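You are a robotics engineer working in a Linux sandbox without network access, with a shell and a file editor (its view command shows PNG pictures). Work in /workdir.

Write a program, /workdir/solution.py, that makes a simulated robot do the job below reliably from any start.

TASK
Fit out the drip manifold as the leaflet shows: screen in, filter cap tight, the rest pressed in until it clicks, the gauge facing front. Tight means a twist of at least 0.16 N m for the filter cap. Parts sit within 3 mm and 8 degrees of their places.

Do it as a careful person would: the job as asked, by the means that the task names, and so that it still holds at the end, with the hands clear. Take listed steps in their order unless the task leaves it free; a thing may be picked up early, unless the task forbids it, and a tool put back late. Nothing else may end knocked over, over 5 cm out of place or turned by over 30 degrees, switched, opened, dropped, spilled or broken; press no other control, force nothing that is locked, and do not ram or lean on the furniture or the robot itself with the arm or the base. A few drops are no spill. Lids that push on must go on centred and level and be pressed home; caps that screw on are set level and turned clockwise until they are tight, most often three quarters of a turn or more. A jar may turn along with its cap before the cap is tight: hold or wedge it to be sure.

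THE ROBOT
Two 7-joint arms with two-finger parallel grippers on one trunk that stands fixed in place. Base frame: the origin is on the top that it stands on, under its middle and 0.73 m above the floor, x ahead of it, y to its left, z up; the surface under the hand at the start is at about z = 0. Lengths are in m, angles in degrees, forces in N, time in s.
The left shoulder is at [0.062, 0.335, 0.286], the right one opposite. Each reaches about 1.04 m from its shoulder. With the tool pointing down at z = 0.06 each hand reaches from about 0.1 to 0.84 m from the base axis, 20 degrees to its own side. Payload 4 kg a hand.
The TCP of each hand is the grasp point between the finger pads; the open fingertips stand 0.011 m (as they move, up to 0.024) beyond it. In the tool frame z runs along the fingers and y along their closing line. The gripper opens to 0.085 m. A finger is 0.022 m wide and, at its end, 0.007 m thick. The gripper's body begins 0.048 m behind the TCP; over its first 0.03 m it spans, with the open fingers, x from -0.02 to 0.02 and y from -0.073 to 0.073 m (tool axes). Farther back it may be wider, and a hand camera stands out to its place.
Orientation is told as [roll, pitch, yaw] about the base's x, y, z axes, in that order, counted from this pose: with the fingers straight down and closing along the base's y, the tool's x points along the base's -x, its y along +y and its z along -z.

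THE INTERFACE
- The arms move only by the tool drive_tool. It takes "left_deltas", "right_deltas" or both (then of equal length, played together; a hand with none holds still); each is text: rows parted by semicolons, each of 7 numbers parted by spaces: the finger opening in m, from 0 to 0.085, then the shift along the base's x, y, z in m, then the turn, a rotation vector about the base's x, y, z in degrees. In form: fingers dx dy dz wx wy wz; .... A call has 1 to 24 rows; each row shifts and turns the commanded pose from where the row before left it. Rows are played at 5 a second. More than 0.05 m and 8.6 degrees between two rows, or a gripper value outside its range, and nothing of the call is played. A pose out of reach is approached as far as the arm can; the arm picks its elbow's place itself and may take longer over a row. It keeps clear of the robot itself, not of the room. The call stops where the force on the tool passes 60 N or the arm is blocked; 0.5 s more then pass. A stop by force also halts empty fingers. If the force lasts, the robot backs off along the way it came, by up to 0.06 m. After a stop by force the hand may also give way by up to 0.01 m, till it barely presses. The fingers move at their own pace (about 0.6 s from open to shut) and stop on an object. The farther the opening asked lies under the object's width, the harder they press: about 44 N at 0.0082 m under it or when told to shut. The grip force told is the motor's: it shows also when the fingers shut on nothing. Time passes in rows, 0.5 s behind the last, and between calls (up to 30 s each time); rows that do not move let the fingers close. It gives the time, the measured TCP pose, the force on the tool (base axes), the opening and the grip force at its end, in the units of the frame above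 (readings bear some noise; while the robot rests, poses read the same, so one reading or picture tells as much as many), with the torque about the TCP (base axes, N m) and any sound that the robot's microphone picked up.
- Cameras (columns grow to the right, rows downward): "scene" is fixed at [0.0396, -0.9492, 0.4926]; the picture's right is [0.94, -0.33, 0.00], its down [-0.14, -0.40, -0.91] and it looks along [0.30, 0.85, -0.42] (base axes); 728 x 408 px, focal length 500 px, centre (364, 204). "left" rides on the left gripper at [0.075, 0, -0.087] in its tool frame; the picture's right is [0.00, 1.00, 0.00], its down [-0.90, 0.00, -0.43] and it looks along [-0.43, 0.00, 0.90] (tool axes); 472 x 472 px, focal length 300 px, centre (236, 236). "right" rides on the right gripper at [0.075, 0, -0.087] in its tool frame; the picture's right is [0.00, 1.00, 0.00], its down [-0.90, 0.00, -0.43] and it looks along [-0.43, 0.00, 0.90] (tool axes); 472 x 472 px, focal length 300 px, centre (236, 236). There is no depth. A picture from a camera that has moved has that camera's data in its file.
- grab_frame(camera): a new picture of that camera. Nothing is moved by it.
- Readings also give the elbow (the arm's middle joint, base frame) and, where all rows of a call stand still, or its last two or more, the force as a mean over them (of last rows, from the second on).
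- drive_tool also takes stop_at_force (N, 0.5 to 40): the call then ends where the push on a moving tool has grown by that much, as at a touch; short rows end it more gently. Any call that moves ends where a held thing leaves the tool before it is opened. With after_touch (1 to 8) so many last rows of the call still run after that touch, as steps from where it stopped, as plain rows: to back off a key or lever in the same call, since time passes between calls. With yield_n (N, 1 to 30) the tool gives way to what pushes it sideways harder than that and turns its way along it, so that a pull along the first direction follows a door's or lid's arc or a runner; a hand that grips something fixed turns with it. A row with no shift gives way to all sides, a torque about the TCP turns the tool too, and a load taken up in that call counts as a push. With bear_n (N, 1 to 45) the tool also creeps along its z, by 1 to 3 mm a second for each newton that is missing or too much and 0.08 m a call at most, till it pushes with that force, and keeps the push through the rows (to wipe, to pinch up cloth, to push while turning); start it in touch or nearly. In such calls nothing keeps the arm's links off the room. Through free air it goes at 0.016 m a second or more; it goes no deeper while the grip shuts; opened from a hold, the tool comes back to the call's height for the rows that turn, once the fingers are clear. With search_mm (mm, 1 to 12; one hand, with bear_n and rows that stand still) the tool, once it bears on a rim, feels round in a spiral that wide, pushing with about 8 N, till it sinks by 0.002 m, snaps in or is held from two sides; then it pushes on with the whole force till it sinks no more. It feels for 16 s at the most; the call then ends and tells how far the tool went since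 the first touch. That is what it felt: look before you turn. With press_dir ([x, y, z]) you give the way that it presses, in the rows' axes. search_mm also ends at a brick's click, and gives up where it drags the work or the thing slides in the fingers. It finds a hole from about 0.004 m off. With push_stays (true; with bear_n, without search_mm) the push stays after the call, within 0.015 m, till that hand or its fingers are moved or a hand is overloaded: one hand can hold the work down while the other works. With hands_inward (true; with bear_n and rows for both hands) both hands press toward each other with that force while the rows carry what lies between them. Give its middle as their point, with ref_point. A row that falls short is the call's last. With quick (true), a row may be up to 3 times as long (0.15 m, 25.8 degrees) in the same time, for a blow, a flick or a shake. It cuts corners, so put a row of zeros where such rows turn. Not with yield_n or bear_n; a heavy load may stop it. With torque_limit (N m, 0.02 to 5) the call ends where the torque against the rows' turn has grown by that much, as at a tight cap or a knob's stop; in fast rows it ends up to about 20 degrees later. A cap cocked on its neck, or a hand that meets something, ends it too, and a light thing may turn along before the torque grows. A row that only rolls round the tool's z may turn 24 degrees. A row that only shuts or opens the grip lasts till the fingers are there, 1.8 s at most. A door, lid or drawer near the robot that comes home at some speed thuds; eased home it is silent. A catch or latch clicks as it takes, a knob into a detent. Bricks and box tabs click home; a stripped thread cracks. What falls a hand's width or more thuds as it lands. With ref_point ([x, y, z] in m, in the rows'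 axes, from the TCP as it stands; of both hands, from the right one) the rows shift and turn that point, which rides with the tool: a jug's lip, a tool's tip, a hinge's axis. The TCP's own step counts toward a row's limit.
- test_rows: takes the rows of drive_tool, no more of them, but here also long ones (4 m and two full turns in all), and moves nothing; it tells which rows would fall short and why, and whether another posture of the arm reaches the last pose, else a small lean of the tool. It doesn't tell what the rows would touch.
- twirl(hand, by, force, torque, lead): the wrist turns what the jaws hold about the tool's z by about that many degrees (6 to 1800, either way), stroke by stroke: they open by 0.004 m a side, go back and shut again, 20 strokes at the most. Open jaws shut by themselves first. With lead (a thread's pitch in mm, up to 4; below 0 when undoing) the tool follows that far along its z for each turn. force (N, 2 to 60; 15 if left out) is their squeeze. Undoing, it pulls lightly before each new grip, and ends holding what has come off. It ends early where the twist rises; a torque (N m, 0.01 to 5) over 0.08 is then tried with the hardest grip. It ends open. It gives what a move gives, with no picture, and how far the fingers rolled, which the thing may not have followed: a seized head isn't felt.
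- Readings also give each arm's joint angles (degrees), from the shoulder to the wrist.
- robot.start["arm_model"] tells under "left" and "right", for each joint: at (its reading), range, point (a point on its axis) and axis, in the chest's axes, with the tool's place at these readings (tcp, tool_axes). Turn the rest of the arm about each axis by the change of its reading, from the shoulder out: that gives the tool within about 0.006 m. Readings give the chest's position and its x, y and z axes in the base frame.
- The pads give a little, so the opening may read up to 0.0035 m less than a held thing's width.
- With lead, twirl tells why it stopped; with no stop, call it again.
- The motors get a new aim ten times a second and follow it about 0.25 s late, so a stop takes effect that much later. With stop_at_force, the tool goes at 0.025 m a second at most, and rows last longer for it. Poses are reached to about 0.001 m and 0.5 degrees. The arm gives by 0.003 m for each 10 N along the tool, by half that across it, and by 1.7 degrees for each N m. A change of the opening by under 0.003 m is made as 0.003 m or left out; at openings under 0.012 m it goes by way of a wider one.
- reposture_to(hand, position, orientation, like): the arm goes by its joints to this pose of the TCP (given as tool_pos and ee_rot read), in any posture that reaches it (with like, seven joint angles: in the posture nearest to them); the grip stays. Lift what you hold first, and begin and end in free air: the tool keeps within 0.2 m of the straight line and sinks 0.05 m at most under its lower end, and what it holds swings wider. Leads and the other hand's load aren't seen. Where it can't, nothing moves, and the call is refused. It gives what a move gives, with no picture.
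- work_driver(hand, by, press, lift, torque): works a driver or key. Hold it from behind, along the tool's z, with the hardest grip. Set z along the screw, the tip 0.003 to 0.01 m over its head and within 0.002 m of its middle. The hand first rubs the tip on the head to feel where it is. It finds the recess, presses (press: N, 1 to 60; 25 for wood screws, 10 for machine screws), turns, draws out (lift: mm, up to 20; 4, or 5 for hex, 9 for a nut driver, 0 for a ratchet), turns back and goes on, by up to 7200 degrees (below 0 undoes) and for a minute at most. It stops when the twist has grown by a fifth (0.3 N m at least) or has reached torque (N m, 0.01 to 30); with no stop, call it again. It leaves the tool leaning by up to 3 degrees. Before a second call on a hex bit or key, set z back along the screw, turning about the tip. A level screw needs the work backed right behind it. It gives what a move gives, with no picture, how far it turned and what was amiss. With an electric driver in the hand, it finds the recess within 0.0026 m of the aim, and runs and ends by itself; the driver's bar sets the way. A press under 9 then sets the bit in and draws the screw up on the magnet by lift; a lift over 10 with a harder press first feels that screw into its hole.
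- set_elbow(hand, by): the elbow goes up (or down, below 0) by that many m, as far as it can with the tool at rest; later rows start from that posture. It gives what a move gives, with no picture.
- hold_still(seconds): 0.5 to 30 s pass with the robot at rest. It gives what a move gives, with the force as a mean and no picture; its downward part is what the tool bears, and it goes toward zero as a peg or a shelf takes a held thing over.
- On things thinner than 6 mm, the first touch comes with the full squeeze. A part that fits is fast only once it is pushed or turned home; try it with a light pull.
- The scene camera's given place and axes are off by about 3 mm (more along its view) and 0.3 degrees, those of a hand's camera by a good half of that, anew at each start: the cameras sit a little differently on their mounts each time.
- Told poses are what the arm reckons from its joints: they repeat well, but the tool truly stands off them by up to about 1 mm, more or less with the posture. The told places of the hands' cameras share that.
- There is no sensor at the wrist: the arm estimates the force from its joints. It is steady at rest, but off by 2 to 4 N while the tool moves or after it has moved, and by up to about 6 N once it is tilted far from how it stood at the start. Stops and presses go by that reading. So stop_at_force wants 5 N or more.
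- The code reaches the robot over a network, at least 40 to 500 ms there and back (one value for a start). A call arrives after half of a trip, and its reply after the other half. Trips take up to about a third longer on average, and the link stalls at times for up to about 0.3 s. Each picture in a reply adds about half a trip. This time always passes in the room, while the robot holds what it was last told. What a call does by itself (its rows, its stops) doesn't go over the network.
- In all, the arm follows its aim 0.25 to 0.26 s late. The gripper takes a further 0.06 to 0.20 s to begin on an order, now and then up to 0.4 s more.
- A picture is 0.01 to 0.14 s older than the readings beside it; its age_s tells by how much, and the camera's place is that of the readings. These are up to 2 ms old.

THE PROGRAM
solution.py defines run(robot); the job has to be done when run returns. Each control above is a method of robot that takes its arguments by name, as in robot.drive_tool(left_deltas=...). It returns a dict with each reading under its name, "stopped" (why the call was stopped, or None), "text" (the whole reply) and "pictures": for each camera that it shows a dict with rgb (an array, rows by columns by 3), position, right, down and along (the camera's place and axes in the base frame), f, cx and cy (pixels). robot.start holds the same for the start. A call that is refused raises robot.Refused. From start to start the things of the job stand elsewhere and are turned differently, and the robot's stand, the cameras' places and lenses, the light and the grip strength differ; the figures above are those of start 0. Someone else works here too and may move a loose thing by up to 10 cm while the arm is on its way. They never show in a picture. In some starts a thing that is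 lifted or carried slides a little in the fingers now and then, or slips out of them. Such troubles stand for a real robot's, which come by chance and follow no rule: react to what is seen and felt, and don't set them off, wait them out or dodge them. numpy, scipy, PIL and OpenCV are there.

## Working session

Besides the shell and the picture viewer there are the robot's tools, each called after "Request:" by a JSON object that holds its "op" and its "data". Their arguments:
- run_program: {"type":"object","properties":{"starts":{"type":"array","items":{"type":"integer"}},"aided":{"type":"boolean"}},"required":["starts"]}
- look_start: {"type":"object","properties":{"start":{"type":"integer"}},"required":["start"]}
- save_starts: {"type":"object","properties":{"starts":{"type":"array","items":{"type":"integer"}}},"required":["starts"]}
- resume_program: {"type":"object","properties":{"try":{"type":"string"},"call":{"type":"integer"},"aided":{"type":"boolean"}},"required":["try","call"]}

Start 0 reads:
t: 0.0
left_tool_pos: [0.5431, -0.0009, 0.2821]
left_ee_rot: [0.0, 0.0, -0.1]
left_wrist_force: [0.0, 0.0, 0.0]
left_moment: [0.0, 0.0, 0.0]
left_width: 0.0851
left_grip_force: 0.2
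left_joint angles: [27.6, 41.3, -16.0, 52.3, 10.5, 87.6, 139.9]
left_elbow: [0.3068, 0.2071, 0.603]
right_tool_pos: [0.5045, -0.4987, 0.2617]
right_ee_rot: [0.0, 0.0, 0.0]
right_wrist_force: [0.0, 0.0, 0.0]
right_moment: [0.0, 0.0, 0.0]
right_width: 0.0851
right_grip_force: 0.1
right_joint angles: [8.3, 29.2, 46.8, 84.4, -21.5, 75.7, -139.8]
right_elbow: [0.268, -0.3071, 0.651]
chest position: [-0.0001, -0.0001, 0.2858]
chest axes: [[1.0, -0.0002, 0.0], [0.0002, 1.0, 0.0], [0.0, 0.0, 1.0]]
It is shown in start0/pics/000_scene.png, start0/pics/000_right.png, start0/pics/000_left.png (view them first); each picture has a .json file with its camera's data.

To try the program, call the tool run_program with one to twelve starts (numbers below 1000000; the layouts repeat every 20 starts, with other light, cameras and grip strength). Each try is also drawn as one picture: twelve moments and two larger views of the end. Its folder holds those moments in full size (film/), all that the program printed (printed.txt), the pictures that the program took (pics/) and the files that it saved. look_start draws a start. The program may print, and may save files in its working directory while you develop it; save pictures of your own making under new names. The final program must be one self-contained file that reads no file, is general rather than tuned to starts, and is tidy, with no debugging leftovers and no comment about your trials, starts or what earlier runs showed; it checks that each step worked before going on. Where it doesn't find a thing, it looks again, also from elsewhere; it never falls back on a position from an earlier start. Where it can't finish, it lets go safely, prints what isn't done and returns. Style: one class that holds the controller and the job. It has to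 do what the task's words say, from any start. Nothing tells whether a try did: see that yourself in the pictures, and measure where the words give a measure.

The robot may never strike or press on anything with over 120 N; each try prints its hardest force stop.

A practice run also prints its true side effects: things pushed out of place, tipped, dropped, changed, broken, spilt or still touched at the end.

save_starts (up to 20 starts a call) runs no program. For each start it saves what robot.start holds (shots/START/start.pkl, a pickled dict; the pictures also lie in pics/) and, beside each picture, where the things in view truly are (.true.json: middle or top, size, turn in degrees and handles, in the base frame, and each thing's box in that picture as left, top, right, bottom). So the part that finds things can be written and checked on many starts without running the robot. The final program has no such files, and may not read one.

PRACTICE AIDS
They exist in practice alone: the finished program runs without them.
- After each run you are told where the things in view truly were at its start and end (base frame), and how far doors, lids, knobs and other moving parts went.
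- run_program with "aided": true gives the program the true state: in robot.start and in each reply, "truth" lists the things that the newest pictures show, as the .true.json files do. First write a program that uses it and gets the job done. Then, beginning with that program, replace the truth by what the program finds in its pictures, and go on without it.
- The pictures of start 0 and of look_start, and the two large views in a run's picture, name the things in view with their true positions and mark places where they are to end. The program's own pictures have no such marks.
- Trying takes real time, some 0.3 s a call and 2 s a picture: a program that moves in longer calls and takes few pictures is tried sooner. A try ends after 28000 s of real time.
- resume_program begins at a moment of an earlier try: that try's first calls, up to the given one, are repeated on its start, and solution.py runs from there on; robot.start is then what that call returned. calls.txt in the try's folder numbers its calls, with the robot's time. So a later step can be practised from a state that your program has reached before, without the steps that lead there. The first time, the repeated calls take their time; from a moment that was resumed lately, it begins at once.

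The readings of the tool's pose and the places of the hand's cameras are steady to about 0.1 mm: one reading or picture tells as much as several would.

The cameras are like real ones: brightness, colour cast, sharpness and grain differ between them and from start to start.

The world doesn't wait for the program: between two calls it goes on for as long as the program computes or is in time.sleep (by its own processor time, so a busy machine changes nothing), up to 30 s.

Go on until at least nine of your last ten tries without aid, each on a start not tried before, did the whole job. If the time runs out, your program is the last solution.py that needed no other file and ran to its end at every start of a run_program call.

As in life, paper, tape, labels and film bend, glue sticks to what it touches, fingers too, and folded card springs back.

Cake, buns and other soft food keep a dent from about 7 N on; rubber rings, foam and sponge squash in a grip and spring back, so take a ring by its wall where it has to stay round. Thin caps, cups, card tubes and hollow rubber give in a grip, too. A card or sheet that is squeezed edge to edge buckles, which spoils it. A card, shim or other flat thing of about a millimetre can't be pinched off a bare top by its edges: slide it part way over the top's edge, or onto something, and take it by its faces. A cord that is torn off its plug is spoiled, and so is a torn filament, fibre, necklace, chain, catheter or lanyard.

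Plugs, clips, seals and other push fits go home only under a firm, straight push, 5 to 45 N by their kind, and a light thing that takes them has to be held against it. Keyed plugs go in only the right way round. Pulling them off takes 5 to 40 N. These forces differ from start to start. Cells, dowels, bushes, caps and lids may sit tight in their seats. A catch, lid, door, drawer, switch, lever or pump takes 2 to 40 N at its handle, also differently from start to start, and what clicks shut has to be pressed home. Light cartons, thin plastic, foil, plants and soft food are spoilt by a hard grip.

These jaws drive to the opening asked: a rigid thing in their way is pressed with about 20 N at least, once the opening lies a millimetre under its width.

```bash
cd /workdir; ls -laR . | head -50; cat start0/pics/*.json; nproc; free -g; python3 -V; pip list 2>/dev/null
```

```text
.:
total 16
drwxr-xr-x  4 agent agent 4096 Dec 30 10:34 .
drwxr-xr-x 22 root  root  4096 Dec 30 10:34 ..
drwxr-xr-x  2 agent agent 4096 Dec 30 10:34 pics
drwxr-xr-x  3 agent agent 4096 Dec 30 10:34 start0

./pics:
total 8
drwxr-xr-x 2 agent agent 4096 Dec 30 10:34 .
drwxr-xr-x 4 agent agent 4096 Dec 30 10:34 ..

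./start0:
total 12
drwxr-xr-x 3 agent agent 4096 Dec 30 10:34 .
drwxr-xr-x 4 agent agent 4096 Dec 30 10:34 ..
drwxr-xr-x 2 agent agent 4096 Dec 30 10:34 pics

./start0/pics:
total 1096
drwxr-xr-x 2 agent agent   4096 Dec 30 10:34 .
drwxr-xr-x 3 agent agent   4096 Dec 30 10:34 ..
-rw-r--r-- 1 agent agent    198 Jan  1  1970 000_left.json
-rw-r--r-- 1 agent agent 326021 Jan  1  1970 000_left.png
-rw-r--r-- 1 agent agent    197 Jan  1  1970 000_right.json
-rw-r--r-- 1 agent agent 322212 Jan  1  1970 000_right.png
-rw-r--r-- 1 agent agent    197 Jan  1  1970 000_scene.json
-rw-r--r-- 1 agent agent 447637 Jan  1  1970 000_scene.png
{"position": [0.4679, -0.0006, 0.3703], "right": [0.0013, 1.0, -0.0007], "down": [0.9025, -0.0008, 0.4308], "along": [0.4308, -0.0011, -0.9025], "f": 300.4, "cx": 236.0, "cy": 236.0, "age_s": 0.079}{"position": [0.4289, -0.4989, 0.349], "right": [-0.0001, 1.0, -0.0007], "down": [0.9025, 0.0004, 0.4307], "along": [0.4307, -0.0007, -0.9025], "f": 300.4, "cx": 236.0, "cy": 236.0, "age_s": 0.092}{"position": [0.0396, -0.9492, 0.4926], "right": [0.943, -0.3328, 0.0], "down": [-0.1408, -0.399, -0.9061], "along": [0.3015, 0.8544, -0.4231], "f": 500.4, "cx": 364.0, "cy": 204.0, "age_s": 0.075}2
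               total        used        free      shared  buff/cache   available
Mem:               3           0           3           0           0           3
Swap:              0           0           0
Python 3.13.15
```

View /workdir/start0/pics/000_scene.png

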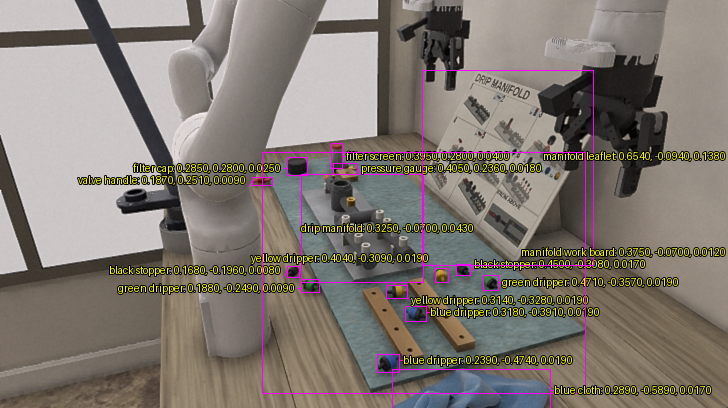

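View /workdir/start0/pics/000_left.png

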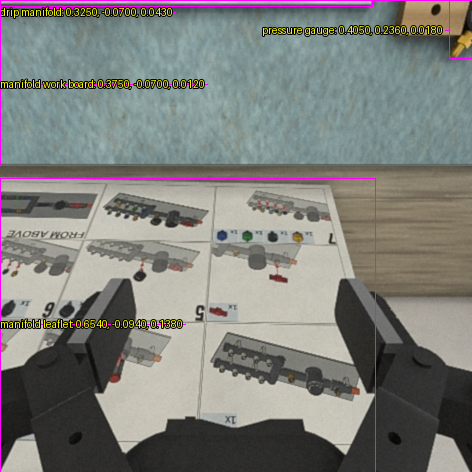

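View /workdir/start0/pics/000_right.png

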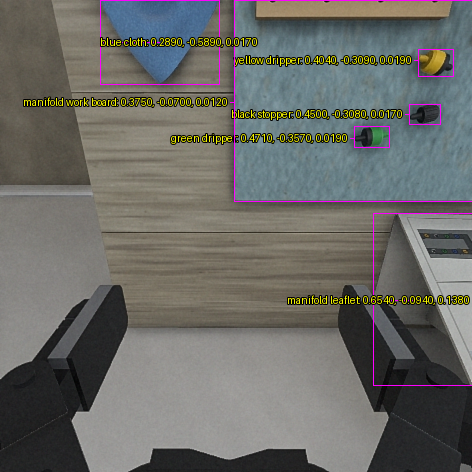

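Request:
{"op": "save_starts", "data": {"starts": [0,1,2,3,4,5,6,7,8,9,10,11,12,13,14,15,16,17,18,19]}}

```text
shots/0: start.pkl, pics/000_scene.true.json, pics/000_right.true.json, pics/000_left.true.json
shots/1: start.pkl, pics/000_scene.true.json, pics/000_right.true.json, pics/000_left.true.json
shots/2: start.pkl, pics/000_scene.true.json, pics/000_right.true.json, pics/000_left.true.json
shots/3: start.pkl, pics/000_scene.true.json, pics/000_right.true.json, pics/000_left.true.json
shots/4: start.pkl, pics/000_scene.true.json, pics/000_right.true.json, pics/000_left.true.json
shots/5: start.pkl, pics/000_scene.true.json, pics/000_right.true.json, pics/000_left.true.json
shots/6: start.pkl, pics/000_scene.true.json, pics/000_right.true.json, pics/000_left.true.json
shots/7: start.pkl, pics/000_scene.true.json, pics/000_right.true.json, pics/000_left.true.json
shots/8: start.pkl, pics/000_scene.true.json, pics/000_right.true.json, pics/000_left.true.json
shots/9: start.pkl, pics/000_scene.true.json, pics/000_right.true.json, pics/000_left.true.json
shots/10: start.pkl, pics/000_scene.true.json, pics/000_right.true.json, pics/000_left.true.json
shots/11: start.pkl, pics/000_scene.true.json, pics/000_right.true.json, pics/000_left.true.json
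shots/12: start.pkl, pics/000_scene.true.json, pics/000_right.true.json, pics/000_left.true.json
shots/13: start.pkl, pics/000_scene.true.json, pics/000_right.true.json, pics/000_left.true.json
shots/14: start.pkl, pics/000_scene.true.json, pics/000_right.true.json, pics/000_left.true.json
shots/15: start.pkl, pics/000_scene.true.json, pics/000_right.true.json, pics/000_left.true.json
shots/16: start.pkl, pics/000_scene.true.json, pics/000_right.true.json, pics/000_left.true.json
shots/17: start.pkl, pics/000_scene.true.json, pics/000_right.true.json, pics/000_left.true.json
shots/18: start.pkl, pics/000_scene.true.json, pics/000_right.true.json, pics/000_left.true.json
shots/19: start.pkl, pics/000_scene.true.json, pics/000_right.true.json, pics/000_left.true.json
```

```bash
cd /workdir; ls -R shots | head -40; python3 -c "
import numpy, scipy, cv2, PIL; print(numpy.__version__, scipy.__version__, cv2.__version__, PIL.__version__)"; which gcc g++ cc; python3 -c "import torch"; python3 -c "import matplotlib"; python3 -c "import sklearn"
```

```text
shots:
0
1
10
11
12
13
14
15
16
17
18
19
2
3
4
5
6
7
8
9

shots/0:
pics
start.pkl

shots/0/pics:
000_left.json
000_left.png
000_left.true.json
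000_right.json
000_right.png
000_right.true.json
000_scene.json
000_scene.png
000_scene.true.json

shots/1:
pics
start.pkl
2.3.5 1.16.1 4.12.0 12.3.0which: no gcc in (/usr/local/sbin:/usr/local/bin:/usr/sbin:/usr/bin:/sbin:/bin)
which: no g++ in (/usr/local/sbin:/usr/local/bin:/usr/sbin:/usr/bin:/sbin:/bin)
which: no cc in (/usr/local/sbin:/usr/local/bin:/usr/sbin:/usr/bin:/sbin:/bin)
Traceback (most recent call last):
  File "<string>", line 1, in <module>
    import torch
ModuleNotFoundError: No module named 'torch'
Traceback (most recent call last):
  File "<string>", line 1, in <module>
    import matplotlib
ModuleNotFoundError: No module named 'matplotlib'
Traceback (most recent call last):
  File "<string>", line 1, in <module>
    import sklearn
ModuleNotFoundError: No module named 'sklearn'
```

```bash
cd /workdir; cat shots/0/pics/000_scene.true.json; echo; python3 -c "
import pickle
s=pickle.load(open('shots/0/start.pkl','rb'))
for k,v in s.items():
    if k=='pictures':
        for c,p in v.items(): print(c,{a:(b.shape if a=='rgb' else b) for a,b in p.items()})
    else: print(k,':',v)
"
```

```text
{"time_s": 0.0, "things": [{"name": "drip manifold", "centre": [0.325, -0.07, 0.043], "size": [0.4, 0.13, 0.068], "yaw": -90.0, "tilt": 0, "foot_top_z": [0.009, 0.077], "box": [301, 174, 423, 282]}, {"name": "filter screen", "centre": [0.395, 0.28, 0.04], "size": [0.03, 0.03, 0.062], "yaw": -90.0, "tilt": 0, "foot_top_z": [0.009, 0.071], "box": [331, 143, 342, 168]}, {"name": "filter cap", "centre": [0.285, 0.28, 0.025], "size": [0.052, 0.052, 0.032], "yaw": -90.0, "tilt": 0, "foot_top_z": [0.009, 0.041], "box": [287, 157, 307, 175]}, {"name": "valve handle", "centre": [0.187, 0.251, 0.009], "size": [0.052, 0.015, 0.02], "yaw": 144.0, "tilt": 90, "foot_top_z": [-0.003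, 0.021], "box": [252, 177, 272, 185]}, {"name": "pressure gauge", "centre": [0.405, 0.236, 0.018], "size": [0.042, 0.018, 0.064], "yaw": -118.0, "tilt": 90, "foot_top_z": [0.009, 0.027], "box": [333, 163, 357, 174]}, {"name": "blue dripper", "centre": [0.318, -0.391, 0.019], "size": [0.019, 0.019, 0.034], "yaw": -40.0, "tilt": 90, "foot_top_z": [0.009, 0.028], "box": [405, 306, 426, 321]}, {"name": "green dripper", "centre": [0.188, -0.249, 0.009], "size": [0.019, 0.019, 0.034], "yaw": -139.0, "tilt": 90, "foot_top_z": [-0.004, 0.023], "box": [301, 279, 319, 292]}, {"name": "black stopper", "centre": [0.45, -0.308, 0.017], "size": [0.016, 0.016, 0.025], "yaw": 8.0, "tilt": 90, "foot_top_z": [0.009, 0.025], "box": [456, 264, 470, 275]}, {"name": "yellow dripper", "centre": [0.314, -0.328, 0.019], "size": [0.019, 0.019, 0.034], "yaw": 179.0, "tilt": 90, "foot_top_z": [0.009, 0.028], "box": [386, 285, 407, 298]}, {"name": "yellow dripper", "centre": [0.404, -0.309, 0.019], "size": [0.019, 0.019, 0.034], "yaw": 64.0, "tilt": 90, "foot_top_z": [0.009, 0.028], "box": [435, 268, 448, 282]}, {"name": "blue dripper", "centre": [0.239, -0.474, 0.019], "size": [0.019, 0.019, 0.034], "yaw": -146.0, "tilt": 90, "foot_top_z": [0.009, 0.028], "box": [377, 354, 399, 372]}, {"name": "green dripper", "centre": [0.471, -0.357, 0.019], "size": [0.019, 0.019, 0.034], "yaw": -78.0, "tilt": 90, "foot_top_z": [0.009, 0.028], "box": [483, 275, 498, 290]}, {"name": "black stopper", "centre": [0.168, -0.196, 0.008], "size": [0.016, 0.016, 0.025], "yaw": 132.0, "tilt": 90, "foot_top_z": [-0.002, 0.018], "box": [287, 266, 299, 277]}, {"name": "manifold leaflet", "centre": [0.654, -0.094, 0.138], "size": [0.42, 0.174, 0.275], "yaw": -91.0, "tilt": 0, "foot_top_z": [0.0, 0.275], "box": [422, 70, 593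, 265]}, {"name": "manifold work board", "centre": [0.375, -0.07, 0.012], "size": [0.86, 0.34, 0.024], "yaw": -90.0, "tilt": 0, "foot_top_z": [0.0, 0.024], "box": [262, 152, 585, 393]}, {"name": "blue cloth", "centre": [0.289, -0.589, 0.017], "corners": [[0.421, -0.577, 0.003], [0.343, -0.508, 0.004], [0.214, -0.534, 0.001], [0.22, -0.633, 0.015]], "top_z": 0.062, "own_corners": [[0.275, -0.584, 0.001], [0.342, -0.605, 0.001], [0.406, -0.556, 0.001], [0.214, -0.534, 0.001]], "lies_open": 0.28, "box": [392, 369, 550, 408]}]}
stopped : None
text : t: 0.0
left_tool_pos: [0.5431, -0.0009, 0.2821]
left_ee_rot: [0.0, 0.0, -0.1]
left_wrist_force: [0.0, 0.0, 0.0]
left_moment: [0.0, 0.0, 0.0]
left_width: 0.0851
left_grip_force: 0.2
left_joint angles: [27.6, 41.3, -16.0, 52.3, 10.5, 87.6, 139.9]
left_elbow: [0.3068, 0.2071, 0.603]
right_tool_pos: [0.5045, -0.4987, 0.2617]
right_ee_rot: [0.0, 0.0, 0.0]
right_wrist_force: [0.0, 0.0, 0.0]
right_moment: [0.0, 0.0, 0.0]
right_width: 0.0851
right_grip_force: 0.1
right_joint angles: [8.3, 29.2, 46.8, 84.4, -21.5, 75.7, -139.8]
right_elbow: [0.268, -0.3071, 0.651]
chest position: [-0.0001, -0.0001, 0.2858]
chest axes: [[1.0, -0.0002, 0.0], [0.0002, 1.0, 0.0], [0.0, 0.0, 1.0]]
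t : 0.0
left_tool_pos : [0.5431, -0.0009, 0.2821]
left_ee_rot : [0.0, 0.0, -0.1]
left_wrist_force : [0.0, 0.0, 0.0]
left_moment : [0.0, 0.0, 0.0]
left_width : 0.0851
left_grip_force : 0.2
left_joint angles : [27.6, 41.3, -16.0, 52.3, 10.5, 87.6, 139.9]
left_elbow : [0.3068, 0.2071, 0.603]
right_tool_pos : [0.5045, -0.4987, 0.2617]
right_ee_rot : [0.0, 0.0, 0.0]
right_wrist_force : [0.0, 0.0, 0.0]
right_moment : [0.0, 0.0, 0.0]
right_width : 0.0851
right_grip_force : 0.1
right_joint angles : [8.3, 29.2, 46.8, 84.4, -21.5, 75.7, -139.8]
right_elbow : [0.268, -0.3071, 0.651]
chest position : [-0.0001, -0.0001, 0.2858]
chest axes : [[1.0, -0.0002, 0.0], [0.0002, 1.0, 0.0], [0.0, 0.0, 1.0]]
scene {'position': array([ 0.0396, -0.9492,  0.4926]), 'right': array([ 0.943 , -0.3328,  0.    ]), 'down': array([-0.1408, -0.399 , -0.9061]), 'along': array([ 0.3015,  0.8544, -0.4231]), 'f': 500.4, 'cx': 364.0, 'cy': 204.0, 'age_s': 0.075, 'rgb': (408, 728, 3)}
right {'position': array([ 0.4289, -0.4989,  0.349 ]), 'right': array([-1.e-04,  1.e+00, -7.e-04]), 'down': array([9.025e-01, 4.000e-04, 4.307e-01]), 'along': array([ 4.307e-01, -7.000e-04, -9.025e-01]), 'f': 300.4, 'cx': 236.0, 'cy': 236.0, 'age_s': 0.092, 'rgb': (472, 472, 3)}
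left {'position': array([ 0.4679, -0.0006,  0.3703]), 'right': array([ 1.3e-03,  1.0e+00, -7.0e-04]), 'down': array([ 9.025e-01, -8.000e-04,  4.308e-01]), 'along': array([ 0.4308, -0.0011, -0.9025]), 'f': 300.4, 'cx': 236.0, 'cy': 236.0, 'age_s': 0.079, 'rgb': (472, 472, 3)}
arm_model : {'left': {'at': [27.57, 41.26, -16.02, 52.26, 10.49, 87.61, 139.87], 'range': [[-175.0, 175.0], [-126.0, 126.0], [-175.0, 175.0], [2.0, 145.0], [-175.0, 175.0], [-117.0, 117.0], [-175.0, 175.0]], 'point': [[0.06, 0.33, -0.1283], [0.0625, 0.3348, 0.0], [0.1884, 0.2762, 0.1582], [0.3074, 0.2072, 0.3175], [0.4625, 0.0679, 0.3101], [0.5432, -0.0005, 0.3058], [0.5432, -0.0007, 0.1383]], 'axis': [[0.0, 0.0, -1.0], [0.4629, 0.8864, 0.0], [0.5845, -0.3052, 0.7518], [0.6288, 0.7559, -0.182], [0.7633, -0.6448, -0.0411], [0.6453, 0.7639, 0.0], [0.0005, -0.0004, -1.0]], 'slides': [False, False, False, False, False, False, False], 'tcp': [0.5432, -0.0007, -0.0037], 'tool_axes': [[-1.0, 0.0011, -0.0005], [0.0011, 1.0, -0.0004], [0.0005, -0.0004, -1.0]]}, 'right': {'at': [8.31, 29.17, 46.8, 84.36, -21.51, 75.7, -139.83], 'range': [[-175.0, 175.0], [-126.0, 126.0], [-175.0, 175.0], [2.0, 145.0], [-175.0, 175.0], [-117.0, 117.0], [-175.0, 175.0]], 'point': [[0.06, -0.33, -0.1283], [0.0608, -0.3353, 0.0], [0.1632, -0.3268, 0.1837], [0.268, -0.3071, 0.3652], [0.4258, -0.4325, 0.3116], [0.5044, -0.4985, 0.2855], [0.5046, -0.4985, 0.118]], 'axis': [[0.0, 0.0, 1.0], [-0.1445, 0.9895, 0.0], [-0.4823, -0.0704, -0.8732], [0.531, 0.7693, -0.3553], [-0.7408, 0.625, 0.2463], [0.6449, 0.7643, 0.0001], [-0.0006, 0.0004, 1.0]], 'slides': [False, False, False, False, False, False, False], 'tcp': [0.5047, -0.4985, -0.024], 'tool_axes': [[-1.0, -0.0002, -0.0006], [-0.0002, 1.0, -0.0004], [0.0006, -0.0004, -1.0]]}}
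```

```bash
cd /workdir; mkdir -p tmp; python3 -c "
import cv2, numpy as np
for g in range(0,20,6):
    ims=[cv2.imread(f'shots/{i}/pics/000_scene.png') for i in range(g,min(g+6,20))]
    while len(ims)<6: ims.append(np.zeros_like(ims[0]))
    m=np.vstack([np.hstack(ims[r*2:r*2+2]) for r in range(3)])
    cv2.imwrite(f'tmp/sc{g}.png',m)
"
```

```text
(no output)
```

View /workdir/tmp/sc0.png

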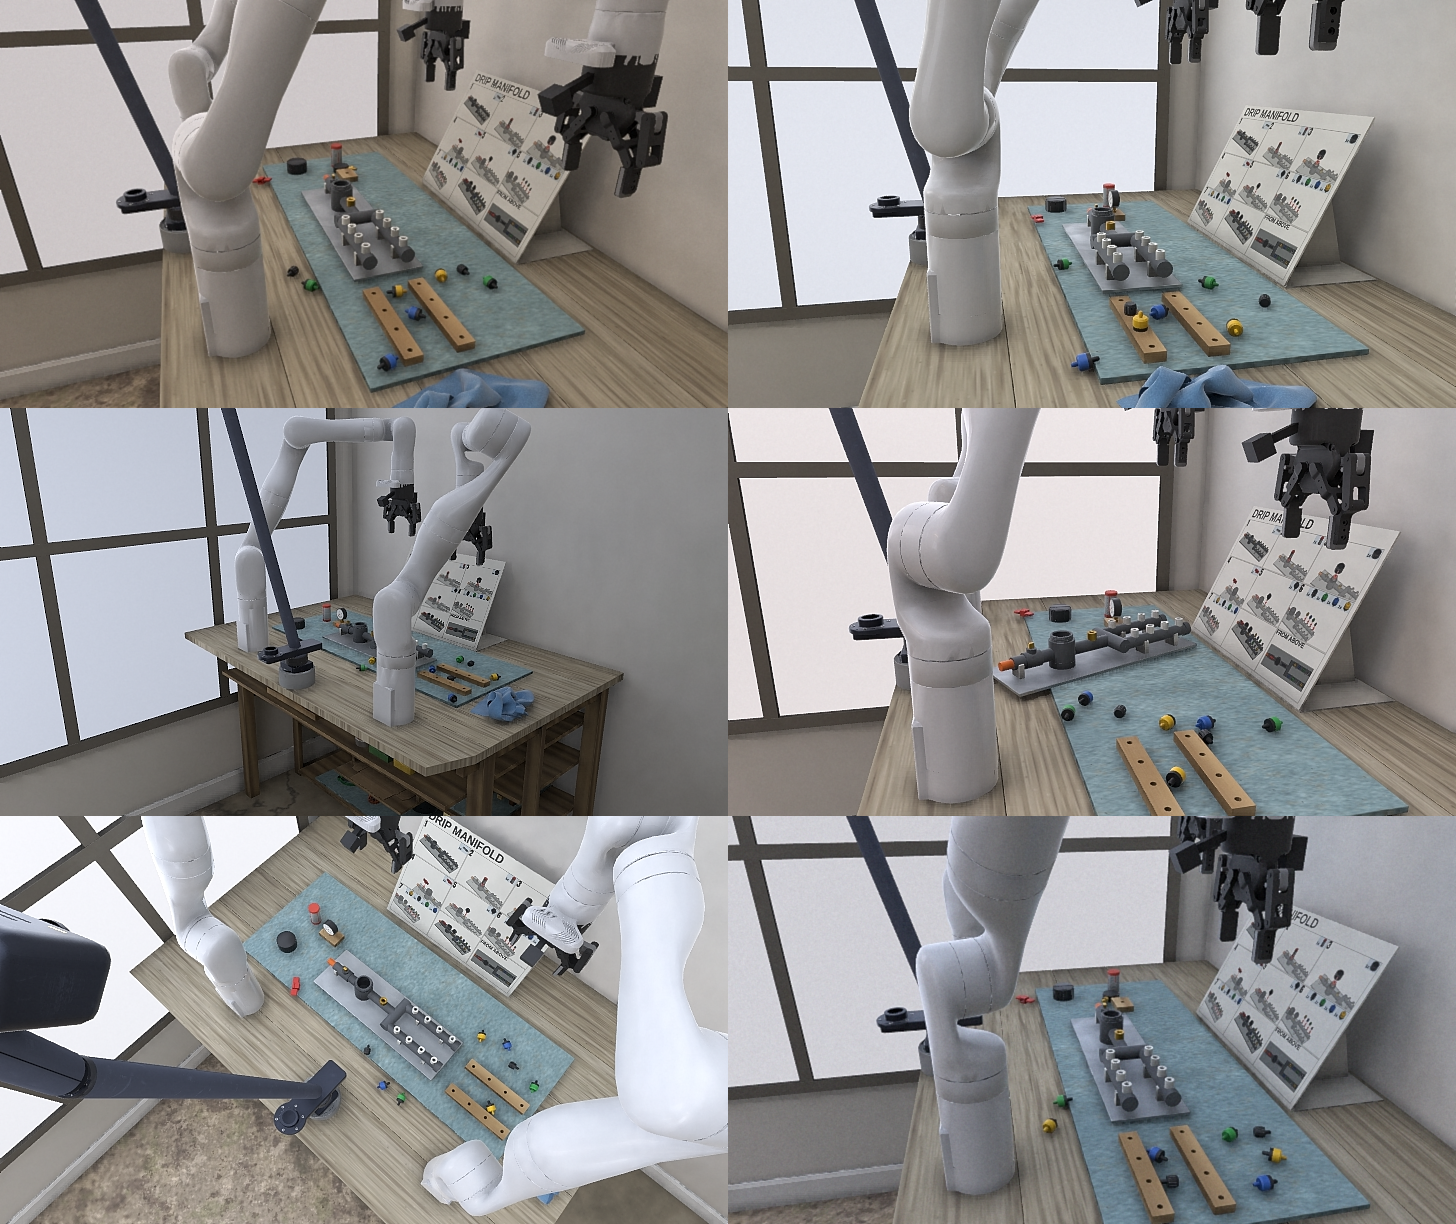

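View /workdir/tmp/sc6.png

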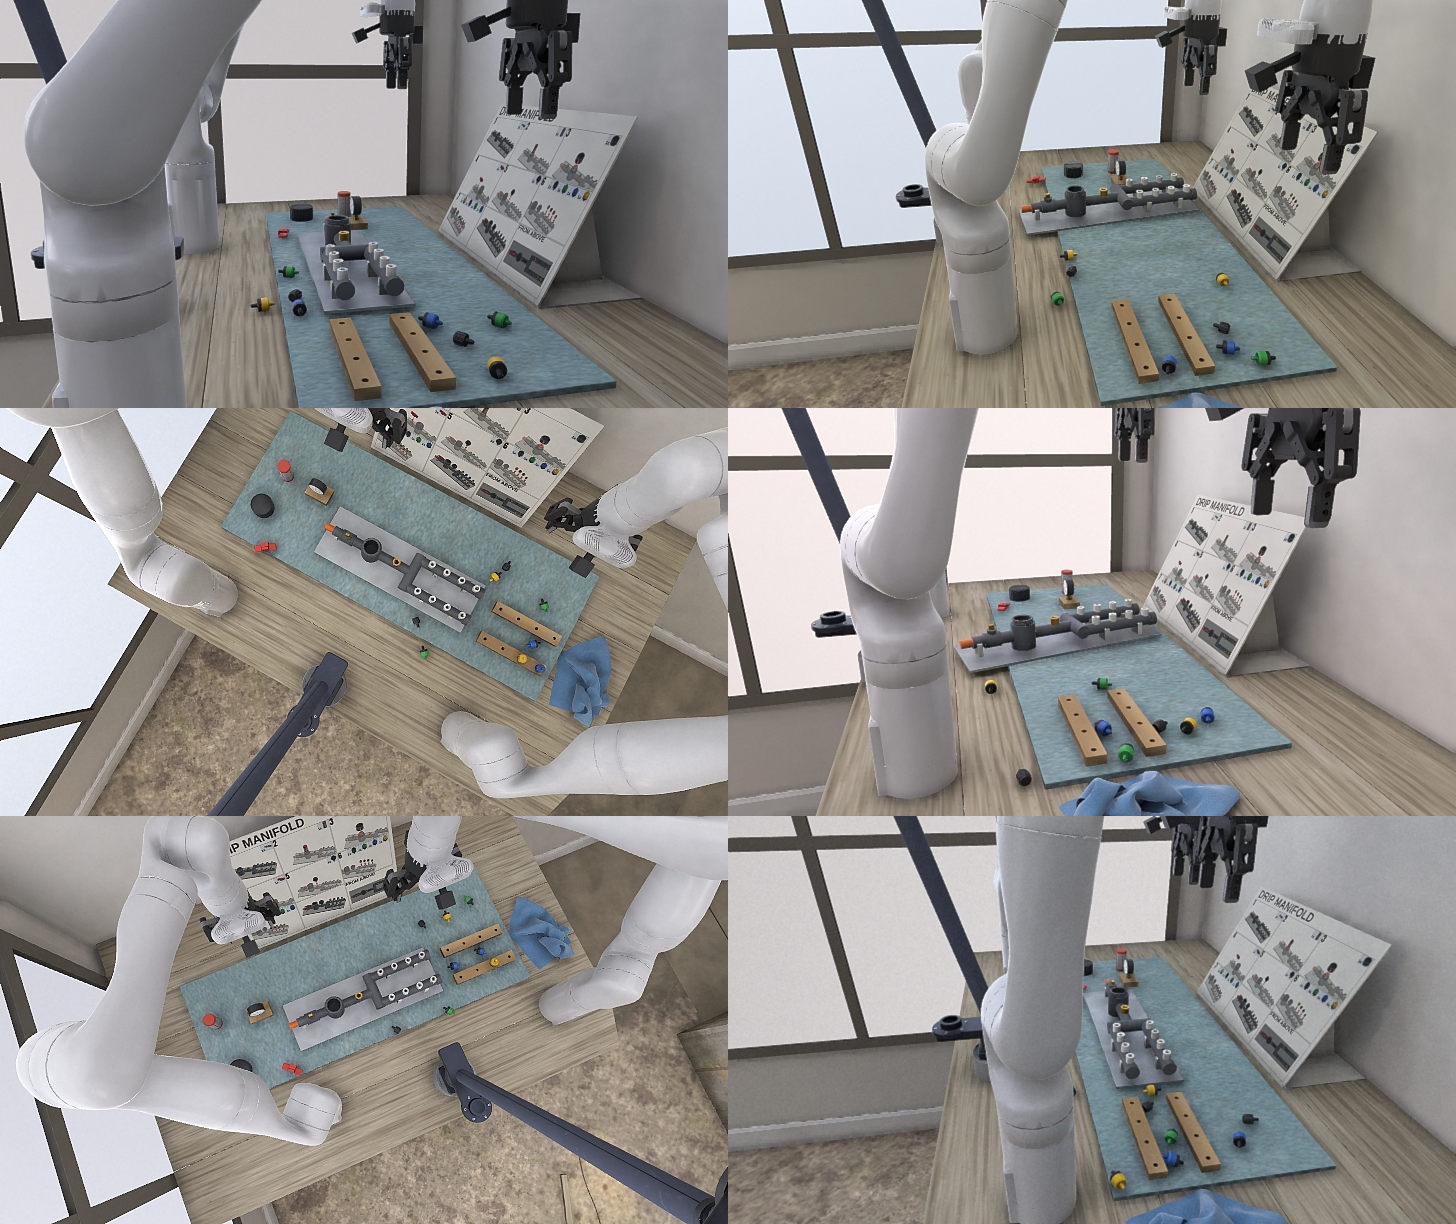

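View /workdir/tmp/sc12.png

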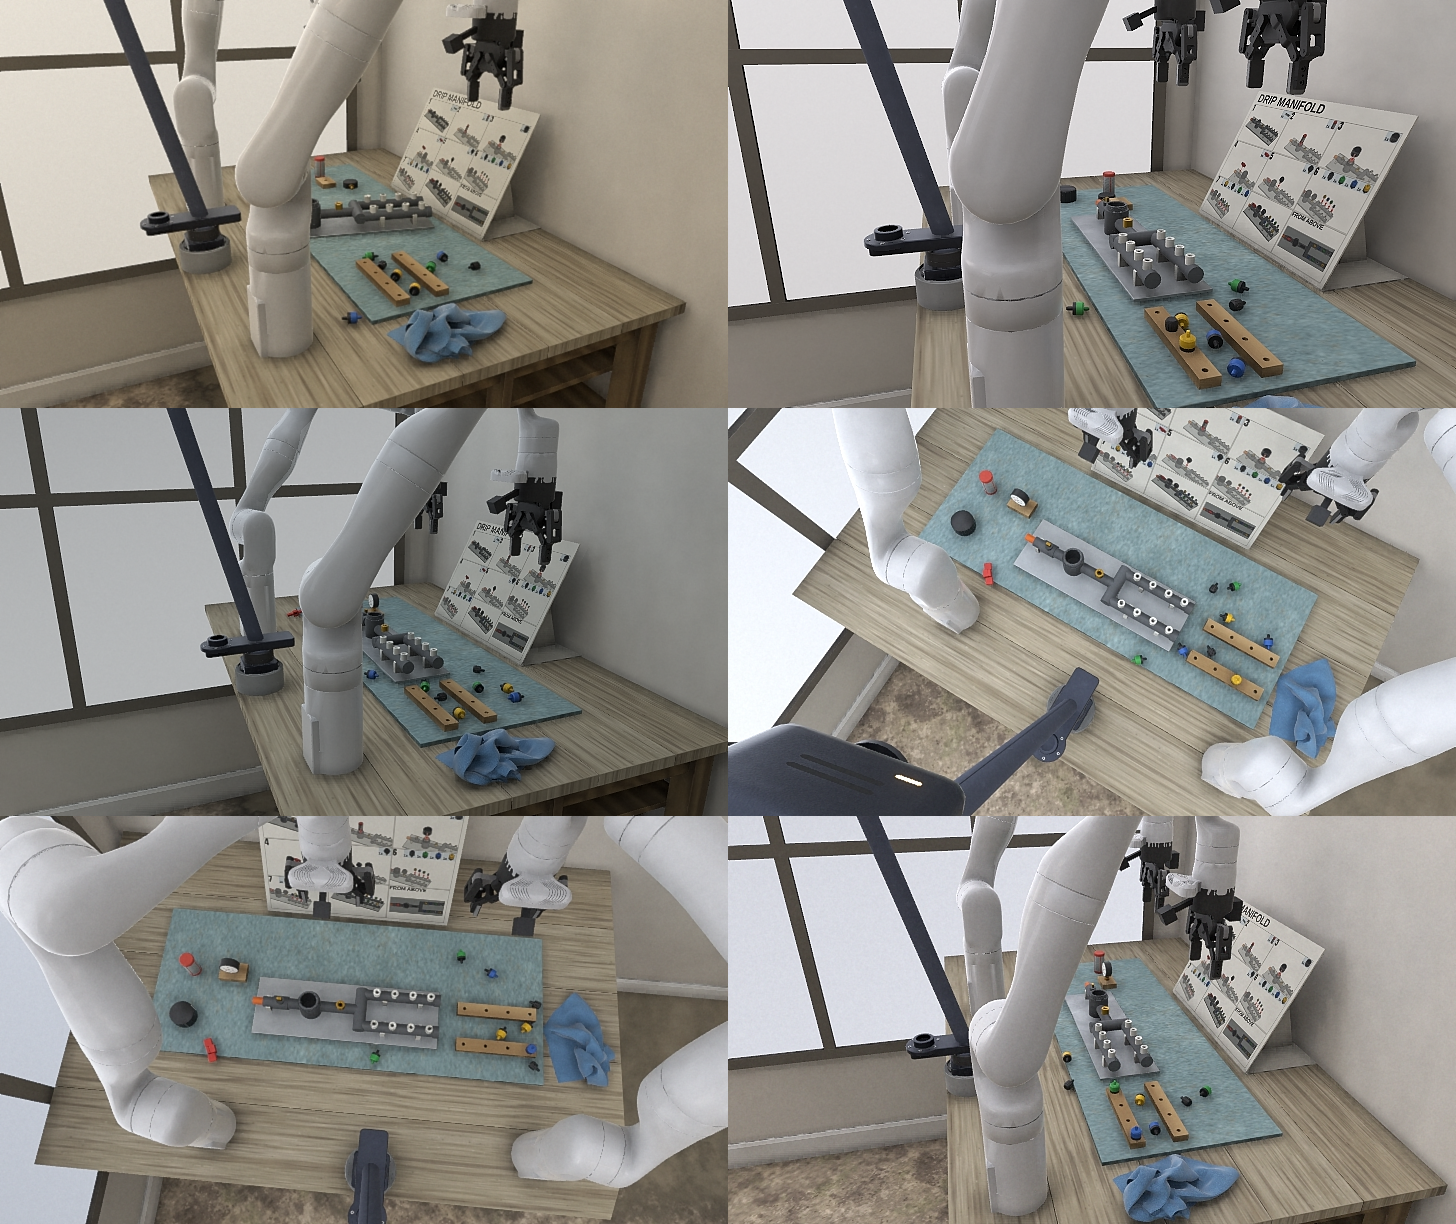

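```bash
cd /workdir; cat > tmp/lst.py <<'E'
import json,pickle,sys
for i in range(20):
    th={}
    for c in ['scene','left','right']:
        for t in json.load(open(f'shots/{i}/pics/000_{c}.true.json'))['things']:
            th[(t['name'],tuple(t.get('centre',())))]=t
    s=pickle.load(open(f'shots/{i}/start.pkl','rb'))
    print('---',i,'L',s['left_tool_pos'],s['left_ee_rot'],'R',s['right_tool_pos'],s['right_ee_rot'],'chest',s['chest position'],'f',s['pictures']['left']['f'],s['pictures']['right']['f'])
    out=[]
    for k,t in th.items():
        n=t['name'].replace('dripper','d').replace('manifold ','').replace('black ','').replace('filter ','').replace('pressure ','').replace('valve ','')
        c=t['centre']
        out.append(f"{n}({c[0]*1000:.0f},{c[1]*1000:.0f},{c[2]*1000:.0f} y{t.get('yaw',0):.0f} t{t.get('tilt')})")
    print(' '.join(out))
E
python3 tmp/lst.py
```

```text
--- 0 L [0.5431, -0.0009, 0.2821] [0.0, 0.0, -0.1] R [0.5045, -0.4987, 0.2617] [0.0, 0.0, 0.0] chest [-0.0001, -0.0001, 0.2858] f 300.4 300.4
drip manifold(325,-70,43 y-90 t0) screen(395,280,40 y-90 t0) cap(285,280,25 y-90 t0) handle(187,251,9 y144 t90) gauge(405,236,18 y-118 t90) blue d(318,-391,19 y-40 t90) green d(188,-249,9 y-139 t90) stopper(450,-308,17 y8 t90) yellow d(314,-328,19 y179 t90) yellow d(404,-309,19 y64 t90) blue d(239,-474,19 y-146 t90) green d(471,-357,19 y-78 t90) stopper(168,-196,8 y132 t90) leaflet(654,-94,138 y-91 t0) work board(375,-70,12 y-90 t0) blue cloth(289,-589,17 y0 tNone)
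--- 1 L [0.4531, -0.0759, 0.3713] [0.0, -0.1, -0.1] R [0.3719, -0.5556, 0.3662] [0.0, 0.0, 0.0] chest [-0.0, -0.0001, 0.2858] f 300.4 300.4
drip manifold(325,-70,43 y-90 t0) screen(408,296,40 y149 t0) cap(271,296,25 y96 t0) handle(214,191,17 y-77 t90) gauge(395,190,45 y-90 t0) blue d(319,-365,19 y-65 t90) green d(219,-142,18 y103 t90) stopper(485,-352,17 y-29 t90) yellow d(275,-419,30 y-90 t0) yellow d(398,-431,18 y-15 t90) blue d(195,-463,10 y94 t99) green d(431,-274,18 y41 t90) stopper(275,-372,26 y-90 t0) leaflet(648,-70,138 y-90 t0) blue cloth(289,-589,17 y0 tNone) work board(375,-70,12 y-90 t0)
--- 2 L [0.4561, 0.0569, 0.3706] [0.0, 0.0, -0.1] R [0.3658, -0.2784, 0.3425] [0.0, 0.0, 0.0] chest [-0.0001, -0.0, 0.2857] f 300.4 300.4
drip manifold(325,30,43 y-90 t0) screen(395,380,40 y-90 t0) cap(267,385,25 y12 t0) gauge(395,290,45 y-90 t0) blue d(317,-216,19 y41 t90) green d(187,-58,10 y139 t90) stopper(442,-258,17 y89 t90) yellow d(235,-52,19 y31 t90) yellow d(405,-369,19 y-10 t90) blue d(214,-379,19 y-93 t90) green d(438,-218,19 y16 t90) stopper(314,-292,17 y69 t90) leaflet(648,30,138 y-90 t0) work board(375,30,12 y-90 t0) blue cloth(289,-489,17 y0 tNone)
--- 3 L [0.457, 0.0504, 0.372] [0.0, 0.0, 0.0] R [0.4929, -0.3446, 0.289] [-0.2, 0.1, 0.0] chest [-0.0001, 0.0001, 0.2858] f 300.4 300.4
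drip manifold(311,11,41 y23 t1) screen(407,278,40 y149 t0) cap(285,280,25 y-90 t0) handle(206,328,17 y-47 t90) gauge(395,190,45 y-90 t0) blue d(397,-289,19 y34 t90) green d(214,-217,19 y-133 t90) stopper(382,-326,17 y-174 t90) yellow d(307,-406,19 y-157 t90) yellow d(345,-275,19 y86 t90) blue d(249,-174,19 y-156 t90) green d(486,-313,19 y163 t90) stopper(292,-222,17 y147 t90) leaflet(652,-45,138 y-90 t0) work board(375,-70,12 y-90 t0) blue cloth(289,-589,17 y0 tNone)
--- 4 L [0.4176, 0.1924, 0.338] [0.0, 0.0, 0.0] R [0.4239, -0.1801, 0.3609] [0.0, -0.1, -0.1] chest [-0.0, -0.0, 0.2856] f 300.4 300.4
drip manifold(275,30,43 y-90 t0) screen(354,360,40 y-100 t0) cap(245,363,25 y-114 t0) handle(169,254,17 y-143 t90) gauge(345,290,45 y-90 t0) blue d(407,-253,19 y55 t90) green d(129,-144,10 y-164 t90) stopper(374,-298,17 y0 t90) yellow d(254,-315,19 y54 t90) yellow d(383,-193,19 y30 t90) blue d(126,-91,10 y-28 t90) green d(364,-363,19 y19 t90) stopper(166,-3,17 y57 t90) leaflet(608,31,138 y-90 t0) work board(325,30,12 y-90 t0)
--- 5 L [0.4569, -0.0491, 0.3712] [0.0, 0.0, -0.1] R [0.392, -0.3763, 0.3251] [0.0, 0.0, -0.1] chest [0.0001, 0.0001, 0.2859] f 300.4 300.4
drip manifold(325,-70,43 y-90 t0) screen(395,280,40 y-90 t0) cap(268,281,25 y127 t0) handle(173,293,8 y133 t90) gauge(373,238,18 y138 t90) blue d(425,-448,19 y-55 t90) green d(196,-187,11 y101 t99) stopper(476,-342,17 y-104 t90) yellow d(166,-251,9 y141 t90) yellow d(465,-398,19 y-166 t90) blue d(304,-365,19 y-93 t90) green d(425,-340,19 y-28 t90) stopper(303,-418,17 y-100 t90) leaflet(648,-70,138 y-90 t0) work board(375,-70,12 y-90 t0) blue cloth(289,-589,17 y0 tNone)
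--- 6 L [0.492, 0.4251, 0.3149] [0.0, 0.0, 0.0] R [0.5361, -0.0875, 0.288] [0.1, 0.0, 0.0] chest [0.0001, 0.0001, 0.2858] f 300.4 300.4
drip manifold(325,130,43 y-90 t0) screen(382,467,40 y-179 t0) cap(285,480,25 y-90 t0) handle(234,341,17 y79 t90) gauge(395,390,45 y-90 t0) blue d(391,-131,18 y45 t90) green d(225,96,18 y70 t90) stopper(414,-190,17 y40 t90) yellow d(179,-12,10 y-176 t90) yellow d(422,-264,19 y168 t90) blue d(228,-55,18 y1 t90) green d(480,-148,18 y37 t90) stopper(229,-2,17 y-36 t90) leaflet(654,123,138 y-90 t0) work board(375,130,12 y-90 t0)
--- 7 L [0.5357, 0.0887, 0.2815] [0.0, 0.1, 0.2] R [0.493, -0.4146, 0.301] [-0.1, -0.2, -0.1] chest [0.0002, 0.0003, 0.2857] f 300.4 300.4
drip manifold(332,45,41 y5 t1) screen(395,280,40 y-90 t0) cap(285,280,25 y-90 t0) handle(183,264,9 y-16 t90) gauge(395,190,45 y-90 t0) blue d(404,-444,18 y-110 t90) green d(176,-270,10 y103 t90) stopper(414,-398,17 y-130 t90) yellow d(212,-149,18 y93 t90) yellow d(468,-279,18 y-179 t90) blue d(310,-462,18 y154 t90) green d(444,-474,18 y81 t90) stopper(212,-200,17 y146 t90) leaflet(659,-69,138 y-90 t0) work board(375,-70,12 y-90 t0) blue cloth(289,-589,17 y0 tNone)
--- 8 L [0.4373, 0.1417, 0.3461] [0.0, 0.0, 0.0] R [0.4691, -0.2748, 0.287] [0.0, -0.1, 0.0] chest [-0.0001, 0.0001, 0.2856] f 300.4 300.4
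drip manifold(325,-20,43 y-90 t0) screen(395,330,40 y-90 t0) cap(297,341,25 y-2 t0) handle(214,287,17 y-53 t90) gauge(395,240,45 y-90 t0) blue d(320,-381,19 y-43 t90) green d(178,-167,10 y41 t90) stopper(457,-241,17 y77 t90) yellow d(275,-369,30 y-90 t0) yellow d(419,-229,19 y-16 t90) blue d(275,-416,30 y-90 t0) green d(414,-361,19 y47 t90) stopper(231,-118,17 y-60 t90) leaflet(648,-20,138 y-90 t0) work board(375,-20,12 y-90 t0) blue cloth(289,-539,17 y0 tNone)
--- 9 L [0.4592, 0.0279, 0.3721] [-0.1, 0.0, 0.0] R [0.4489, -0.4657, 0.3318] [-0.1, -0.1, 0.0] chest [0.0001, -0.0, 0.2857] f 300.4 300.4
drip manifold(321,46,41 y11 t1) screen(415,399,40 y167 t0) cap(285,380,25 y-90 t0) handle(234,298,17 y65 t90) gauge(395,290,45 y-90 t0) blue d(460,-317,19 y117 t90) green d(315,-377,19 y112 t90) stopper(385,-323,17 y116 t90) yellow d(166,-121,9 y176 t90) yellow d(420,-338,19 y153 t90) blue d(304,-311,19 y-178 t90) green d(342,-176,19 y-162 t90) stopper(182,-376,8 y100 t90) leaflet(659,36,138 y-90 t0) blue cloth(289,-489,17 y0 tNone) work board(375,30,12 y-90 t0)
--- 10 L [0.4456, 0.3109, 0.2706] [0.0, -0.1, 0.0] R [0.3748, -0.03, 0.3176] [0.0, 0.0, 0.0] chest [0.0, -0.0001, 0.2859] f 300.4 300.4
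drip manifold(275,130,43 y-90 t0) screen(363,503,40 y-163 t0) cap(225,485,25 y-157 t0) handle(178,366,17 y-134 t90) gauge(345,390,45 y-90 t0) blue d(269,-204,18 y-40 t90) green d(157,-60,18 y128 t90) stopper(396,-95,17 y108 t90) yellow d(225,-219,30 y-90 t0) yellow d(392,-165,18 y86 t90) blue d(261,-122,18 y-9 t90) green d(410,-239,18 y110 t90) stopper(167,85,17 y-56 t90) leaflet(598,130,138 y-90 t0) work board(325,130,12 y-90 t0)
--- 11 L [0.4207, 0.1852, 0.3259] [0.0, 0.0, -0.1] R [0.3581, -0.1176, 0.3691] [0.0, 0.0, -0.1] chest [0.0, 0.0001, 0.2856] f 300.4 300.4
drip manifold(275,80,43 y-90 t0) screen(345,430,40 y-90 t0) cap(235,430,25 y-90 t0) gauge(345,340,45 y-90 t0) blue d(370,-284,18 y-24 t90) stopper(411,-242,17 y77 t90) yellow d(166,-329,18 y16 t90) yellow d(271,-142,18 y92 t90) blue d(254,-308,20 y28 t71) green d(267,-259,18 y148 t90) stopper(253,-181,17 y121 t90) leaflet(602,52,138 y-89 t0) work board(325,80,12 y-90 t0)
--- 12 L [0.3618, 0.1031, 0.3464] [0.0, 0.0, 0.0] R [0.4818, -0.252, 0.3387] [0.0, -0.1, -0.1] chest [0.0001, 0.0001, 0.2858] f 300.4 300.4
drip manifold(326,47,41 y-15 t1) screen(405,412,40 y76 t0) handle(210,288,17 y-88 t90) gauge(449,287,18 y163 t90) blue d(431,-210,18 y178 t90) green d(299,-148,18 y-102 t90) stopper(465,-269,17 y-90 t90) yellow d(308,-242,18 y130 t90) yellow d(313,-304,18 y144 t90) blue d(178,-329,10 y162 t90) green d(386,-239,18 y139 t90) stopper(308,-187,17 y129 t90) work board(375,80,12 y-90 t0) leaflet(655,61,138 y-89 t0) blue cloth(289,-439,17 y0 tNone)
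--- 13 L [0.4313, 0.1609, 0.3154] [0.1, -0.1, 0.1] R [0.4267, -0.1712, 0.3315] [0.0, 0.0, -0.1] chest [0.0002, -0.0001, 0.2859] f 300.4 300.4
drip manifold(325,80,43 y-90 t0) screen(395,430,40 y-90 t0) cap(285,430,25 y-90 t0) gauge(373,383,18 y151 t90) blue d(321,-253,18 y-19 t90) green d(177,-111,10 y162 t90) stopper(402,-174,17 y-79 t90) yellow d(275,-269,30 y-90 t0) yellow d(300,-199,18 y-20 t90) blue d(317,-315,18 y-43 t90) green d(431,-125,18 y33 t90) stopper(275,-222,26 y-90 t0) leaflet(652,64,138 y-89 t0) work board(375,80,12 y-90 t0) blue cloth(289,-439,17 y0 tNone)
--- 14 L [0.5173, 0.2672, 0.2695] [0.0, 0.0, 0.0] R [0.5022, -0.2082, 0.2838] [0.0, -0.1, -0.1] chest [-0.0001, -0.0, 0.2857] f 300.4 300.4
drip manifold(325,80,43 y-90 t0) screen(378,433,40 y-110 t0) handle(192,455,9 y174 t90) gauge(395,340,45 y-90 t0) blue d(447,-276,18 y84 t90) green d(305,-166,18 y-26 t90) stopper(456,-128,17 y43 t90) yellow d(311,-292,18 y1 t90) yellow d(455,-234,18 y15 t90) blue d(226,-69,18 y43 t90) green d(403,-209,18 y-10 t90) stopper(312,-218,17 y90 t90) leaflet(660,95,138 y-90 t0) work board(375,80,12 y-90 t0) blue cloth(289,-439,17 y0 tNone)
--- 15 L [0.4307, 0.1597, 0.2628] [0.0, 0.0, 0.0] R [0.5044, -0.2017, 0.2768] [0.0, 0.1, 0.0] chest [0.0001, -0.0001, 0.2857] f 300.4 300.4
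drip manifold(275,80,43 y-90 t0) screen(345,430,40 y-90 t0) cap(235,430,25 y-90 t0) handle(162,316,17 y38 t90) gauge(345,340,45 y-90 t0) blue d(338,-296,18 y115 t90) green d(162,-72,18 y39 t90) stopper(390,-139,17 y85 t90) yellow d(225,-269,30 y-90 t0) yellow d(341,-195,18 y11 t90) blue d(228,-143,18 y144 t90) green d(414,-176,18 y49 t90) stopper(258,-196,17 y-32 t90) leaflet(602,43,138 y-90 t0) work board(325,80,12 y-90 t0) blue cloth(239,-439,17 y0 tNone)
--- 16 L [0.4463, 0.1105, 0.2884] [0.0, 0.0, 0.0] R [0.4243, -0.1778, 0.3296] [0.1, -0.1, -0.1] chest [-0.0001, 0.0001, 0.2858] f 300.4 300.4
drip manifold(325,80,43 y-90 t0) screen(395,430,40 y-90 t0) cap(285,430,25 y-90 t0) handle(215,360,17 y-156 t90) gauge(395,340,45 y-90 t0) blue d(445,-232,19 y56 t90) green d(231,10,19 y-11 t90) stopper(382,-329,17 y-15 t90) yellow d(308,-257,19 y-20 t90) yellow d(327,-312,19 y-26 t90) blue d(275,-316,30 y-90 t0) green d(479,-164,19 y175 t90) stopper(240,-329,17 y-51 t90) leaflet(648,80,138 y-90 t0) work board(375,80,12 y-90 t0) blue cloth(289,-439,17 y0 tNone)
--- 17 L [0.4731, 0.2673, 0.2752] [0.0, 0.0, 0.0] R [0.4482, -0.1066, 0.2708] [0.0, -0.1, -0.2] chest [-0.0002, -0.0, 0.2859] f 300.4 300.4
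drip manifold(325,130,43 y-90 t0) screen(395,480,40 y-90 t0) gauge(395,390,45 y-90 t0) blue d(317,-247,19 y173 t90) green d(275,-125,30 y-90 t0) stopper(404,-178,17 y20 t90) yellow d(209,26,18 y-9 t90) yellow d(317,-157,18 y-23 t90) blue d(275,-266,30 y-90 t0) green d(452,-162,19 y-59 t90) stopper(197,-62,10 y169 t103) leaflet(654,110,138 y-89 t0) work board(375,130,12 y-90 t0) blue cloth(289,-389,17 y0 tNone)
--- 18 L [0.4566, 0.0543, 0.3707] [0.1, 0.0, 0.0] R [0.507, -0.4369, 0.3031] [-0.1, 0.0, 0.1] chest [0.0, 0.0, 0.2858] f 300.4 300.4
drip manifold(325,30,43 y-90 t0) screen(407,395,40 y118 t0) cap(285,380,25 y-90 t0) handle(191,261,8 y-101 t90) gauge(395,290,45 y-90 t0) blue d(459,-346,18 y80 t90) green d(294,-195,18 y72 t90) stopper(391,-195,17 y36 t90) yellow d(189,-141,9 y-114 t90) yellow d(428,-277,18 y11 t90) blue d(275,-366,30 y-90 t0) green d(481,-206,18 y134 t90) stopper(315,-343,17 y46 t90) leaflet(658,43,138 y-90 t0) blue cloth(289,-489,17 y0 tNone) work board(375,30,12 y-90 t0)
--- 19 L [0.448, 0.1051, 0.2866] [0.0, -0.2, -0.2] R [0.51, -0.3768, 0.3097] [0.0, -0.1, 0.0] chest [0.0001, 0.0001, 0.2856] f 300.4 300.4
drip manifold(325,30,43 y-90 t0) screen(409,396,40 y1 t0) cap(285,380,25 y-90 t0) handle(211,279,17 y-27 t90) gauge(395,290,45 y-90 t0) blue d(451,-295,18 y118 t90) green d(225,-90,18 y105 t90) stopper(426,-221,17 y57 t90) yellow d(274,-271,30 y75 t0) yellow d(399,-353,18 y2 t90) blue d(194,-404,10 y-126 t90) green d(329,-294,19 y-25 t90) stopper(299,-206,17 y-117 t90) leaflet(657,98,138 y-90 t0) work board(375,30,12 y-90 t0) blue cloth(289,-489,17 y0 tNone)
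```

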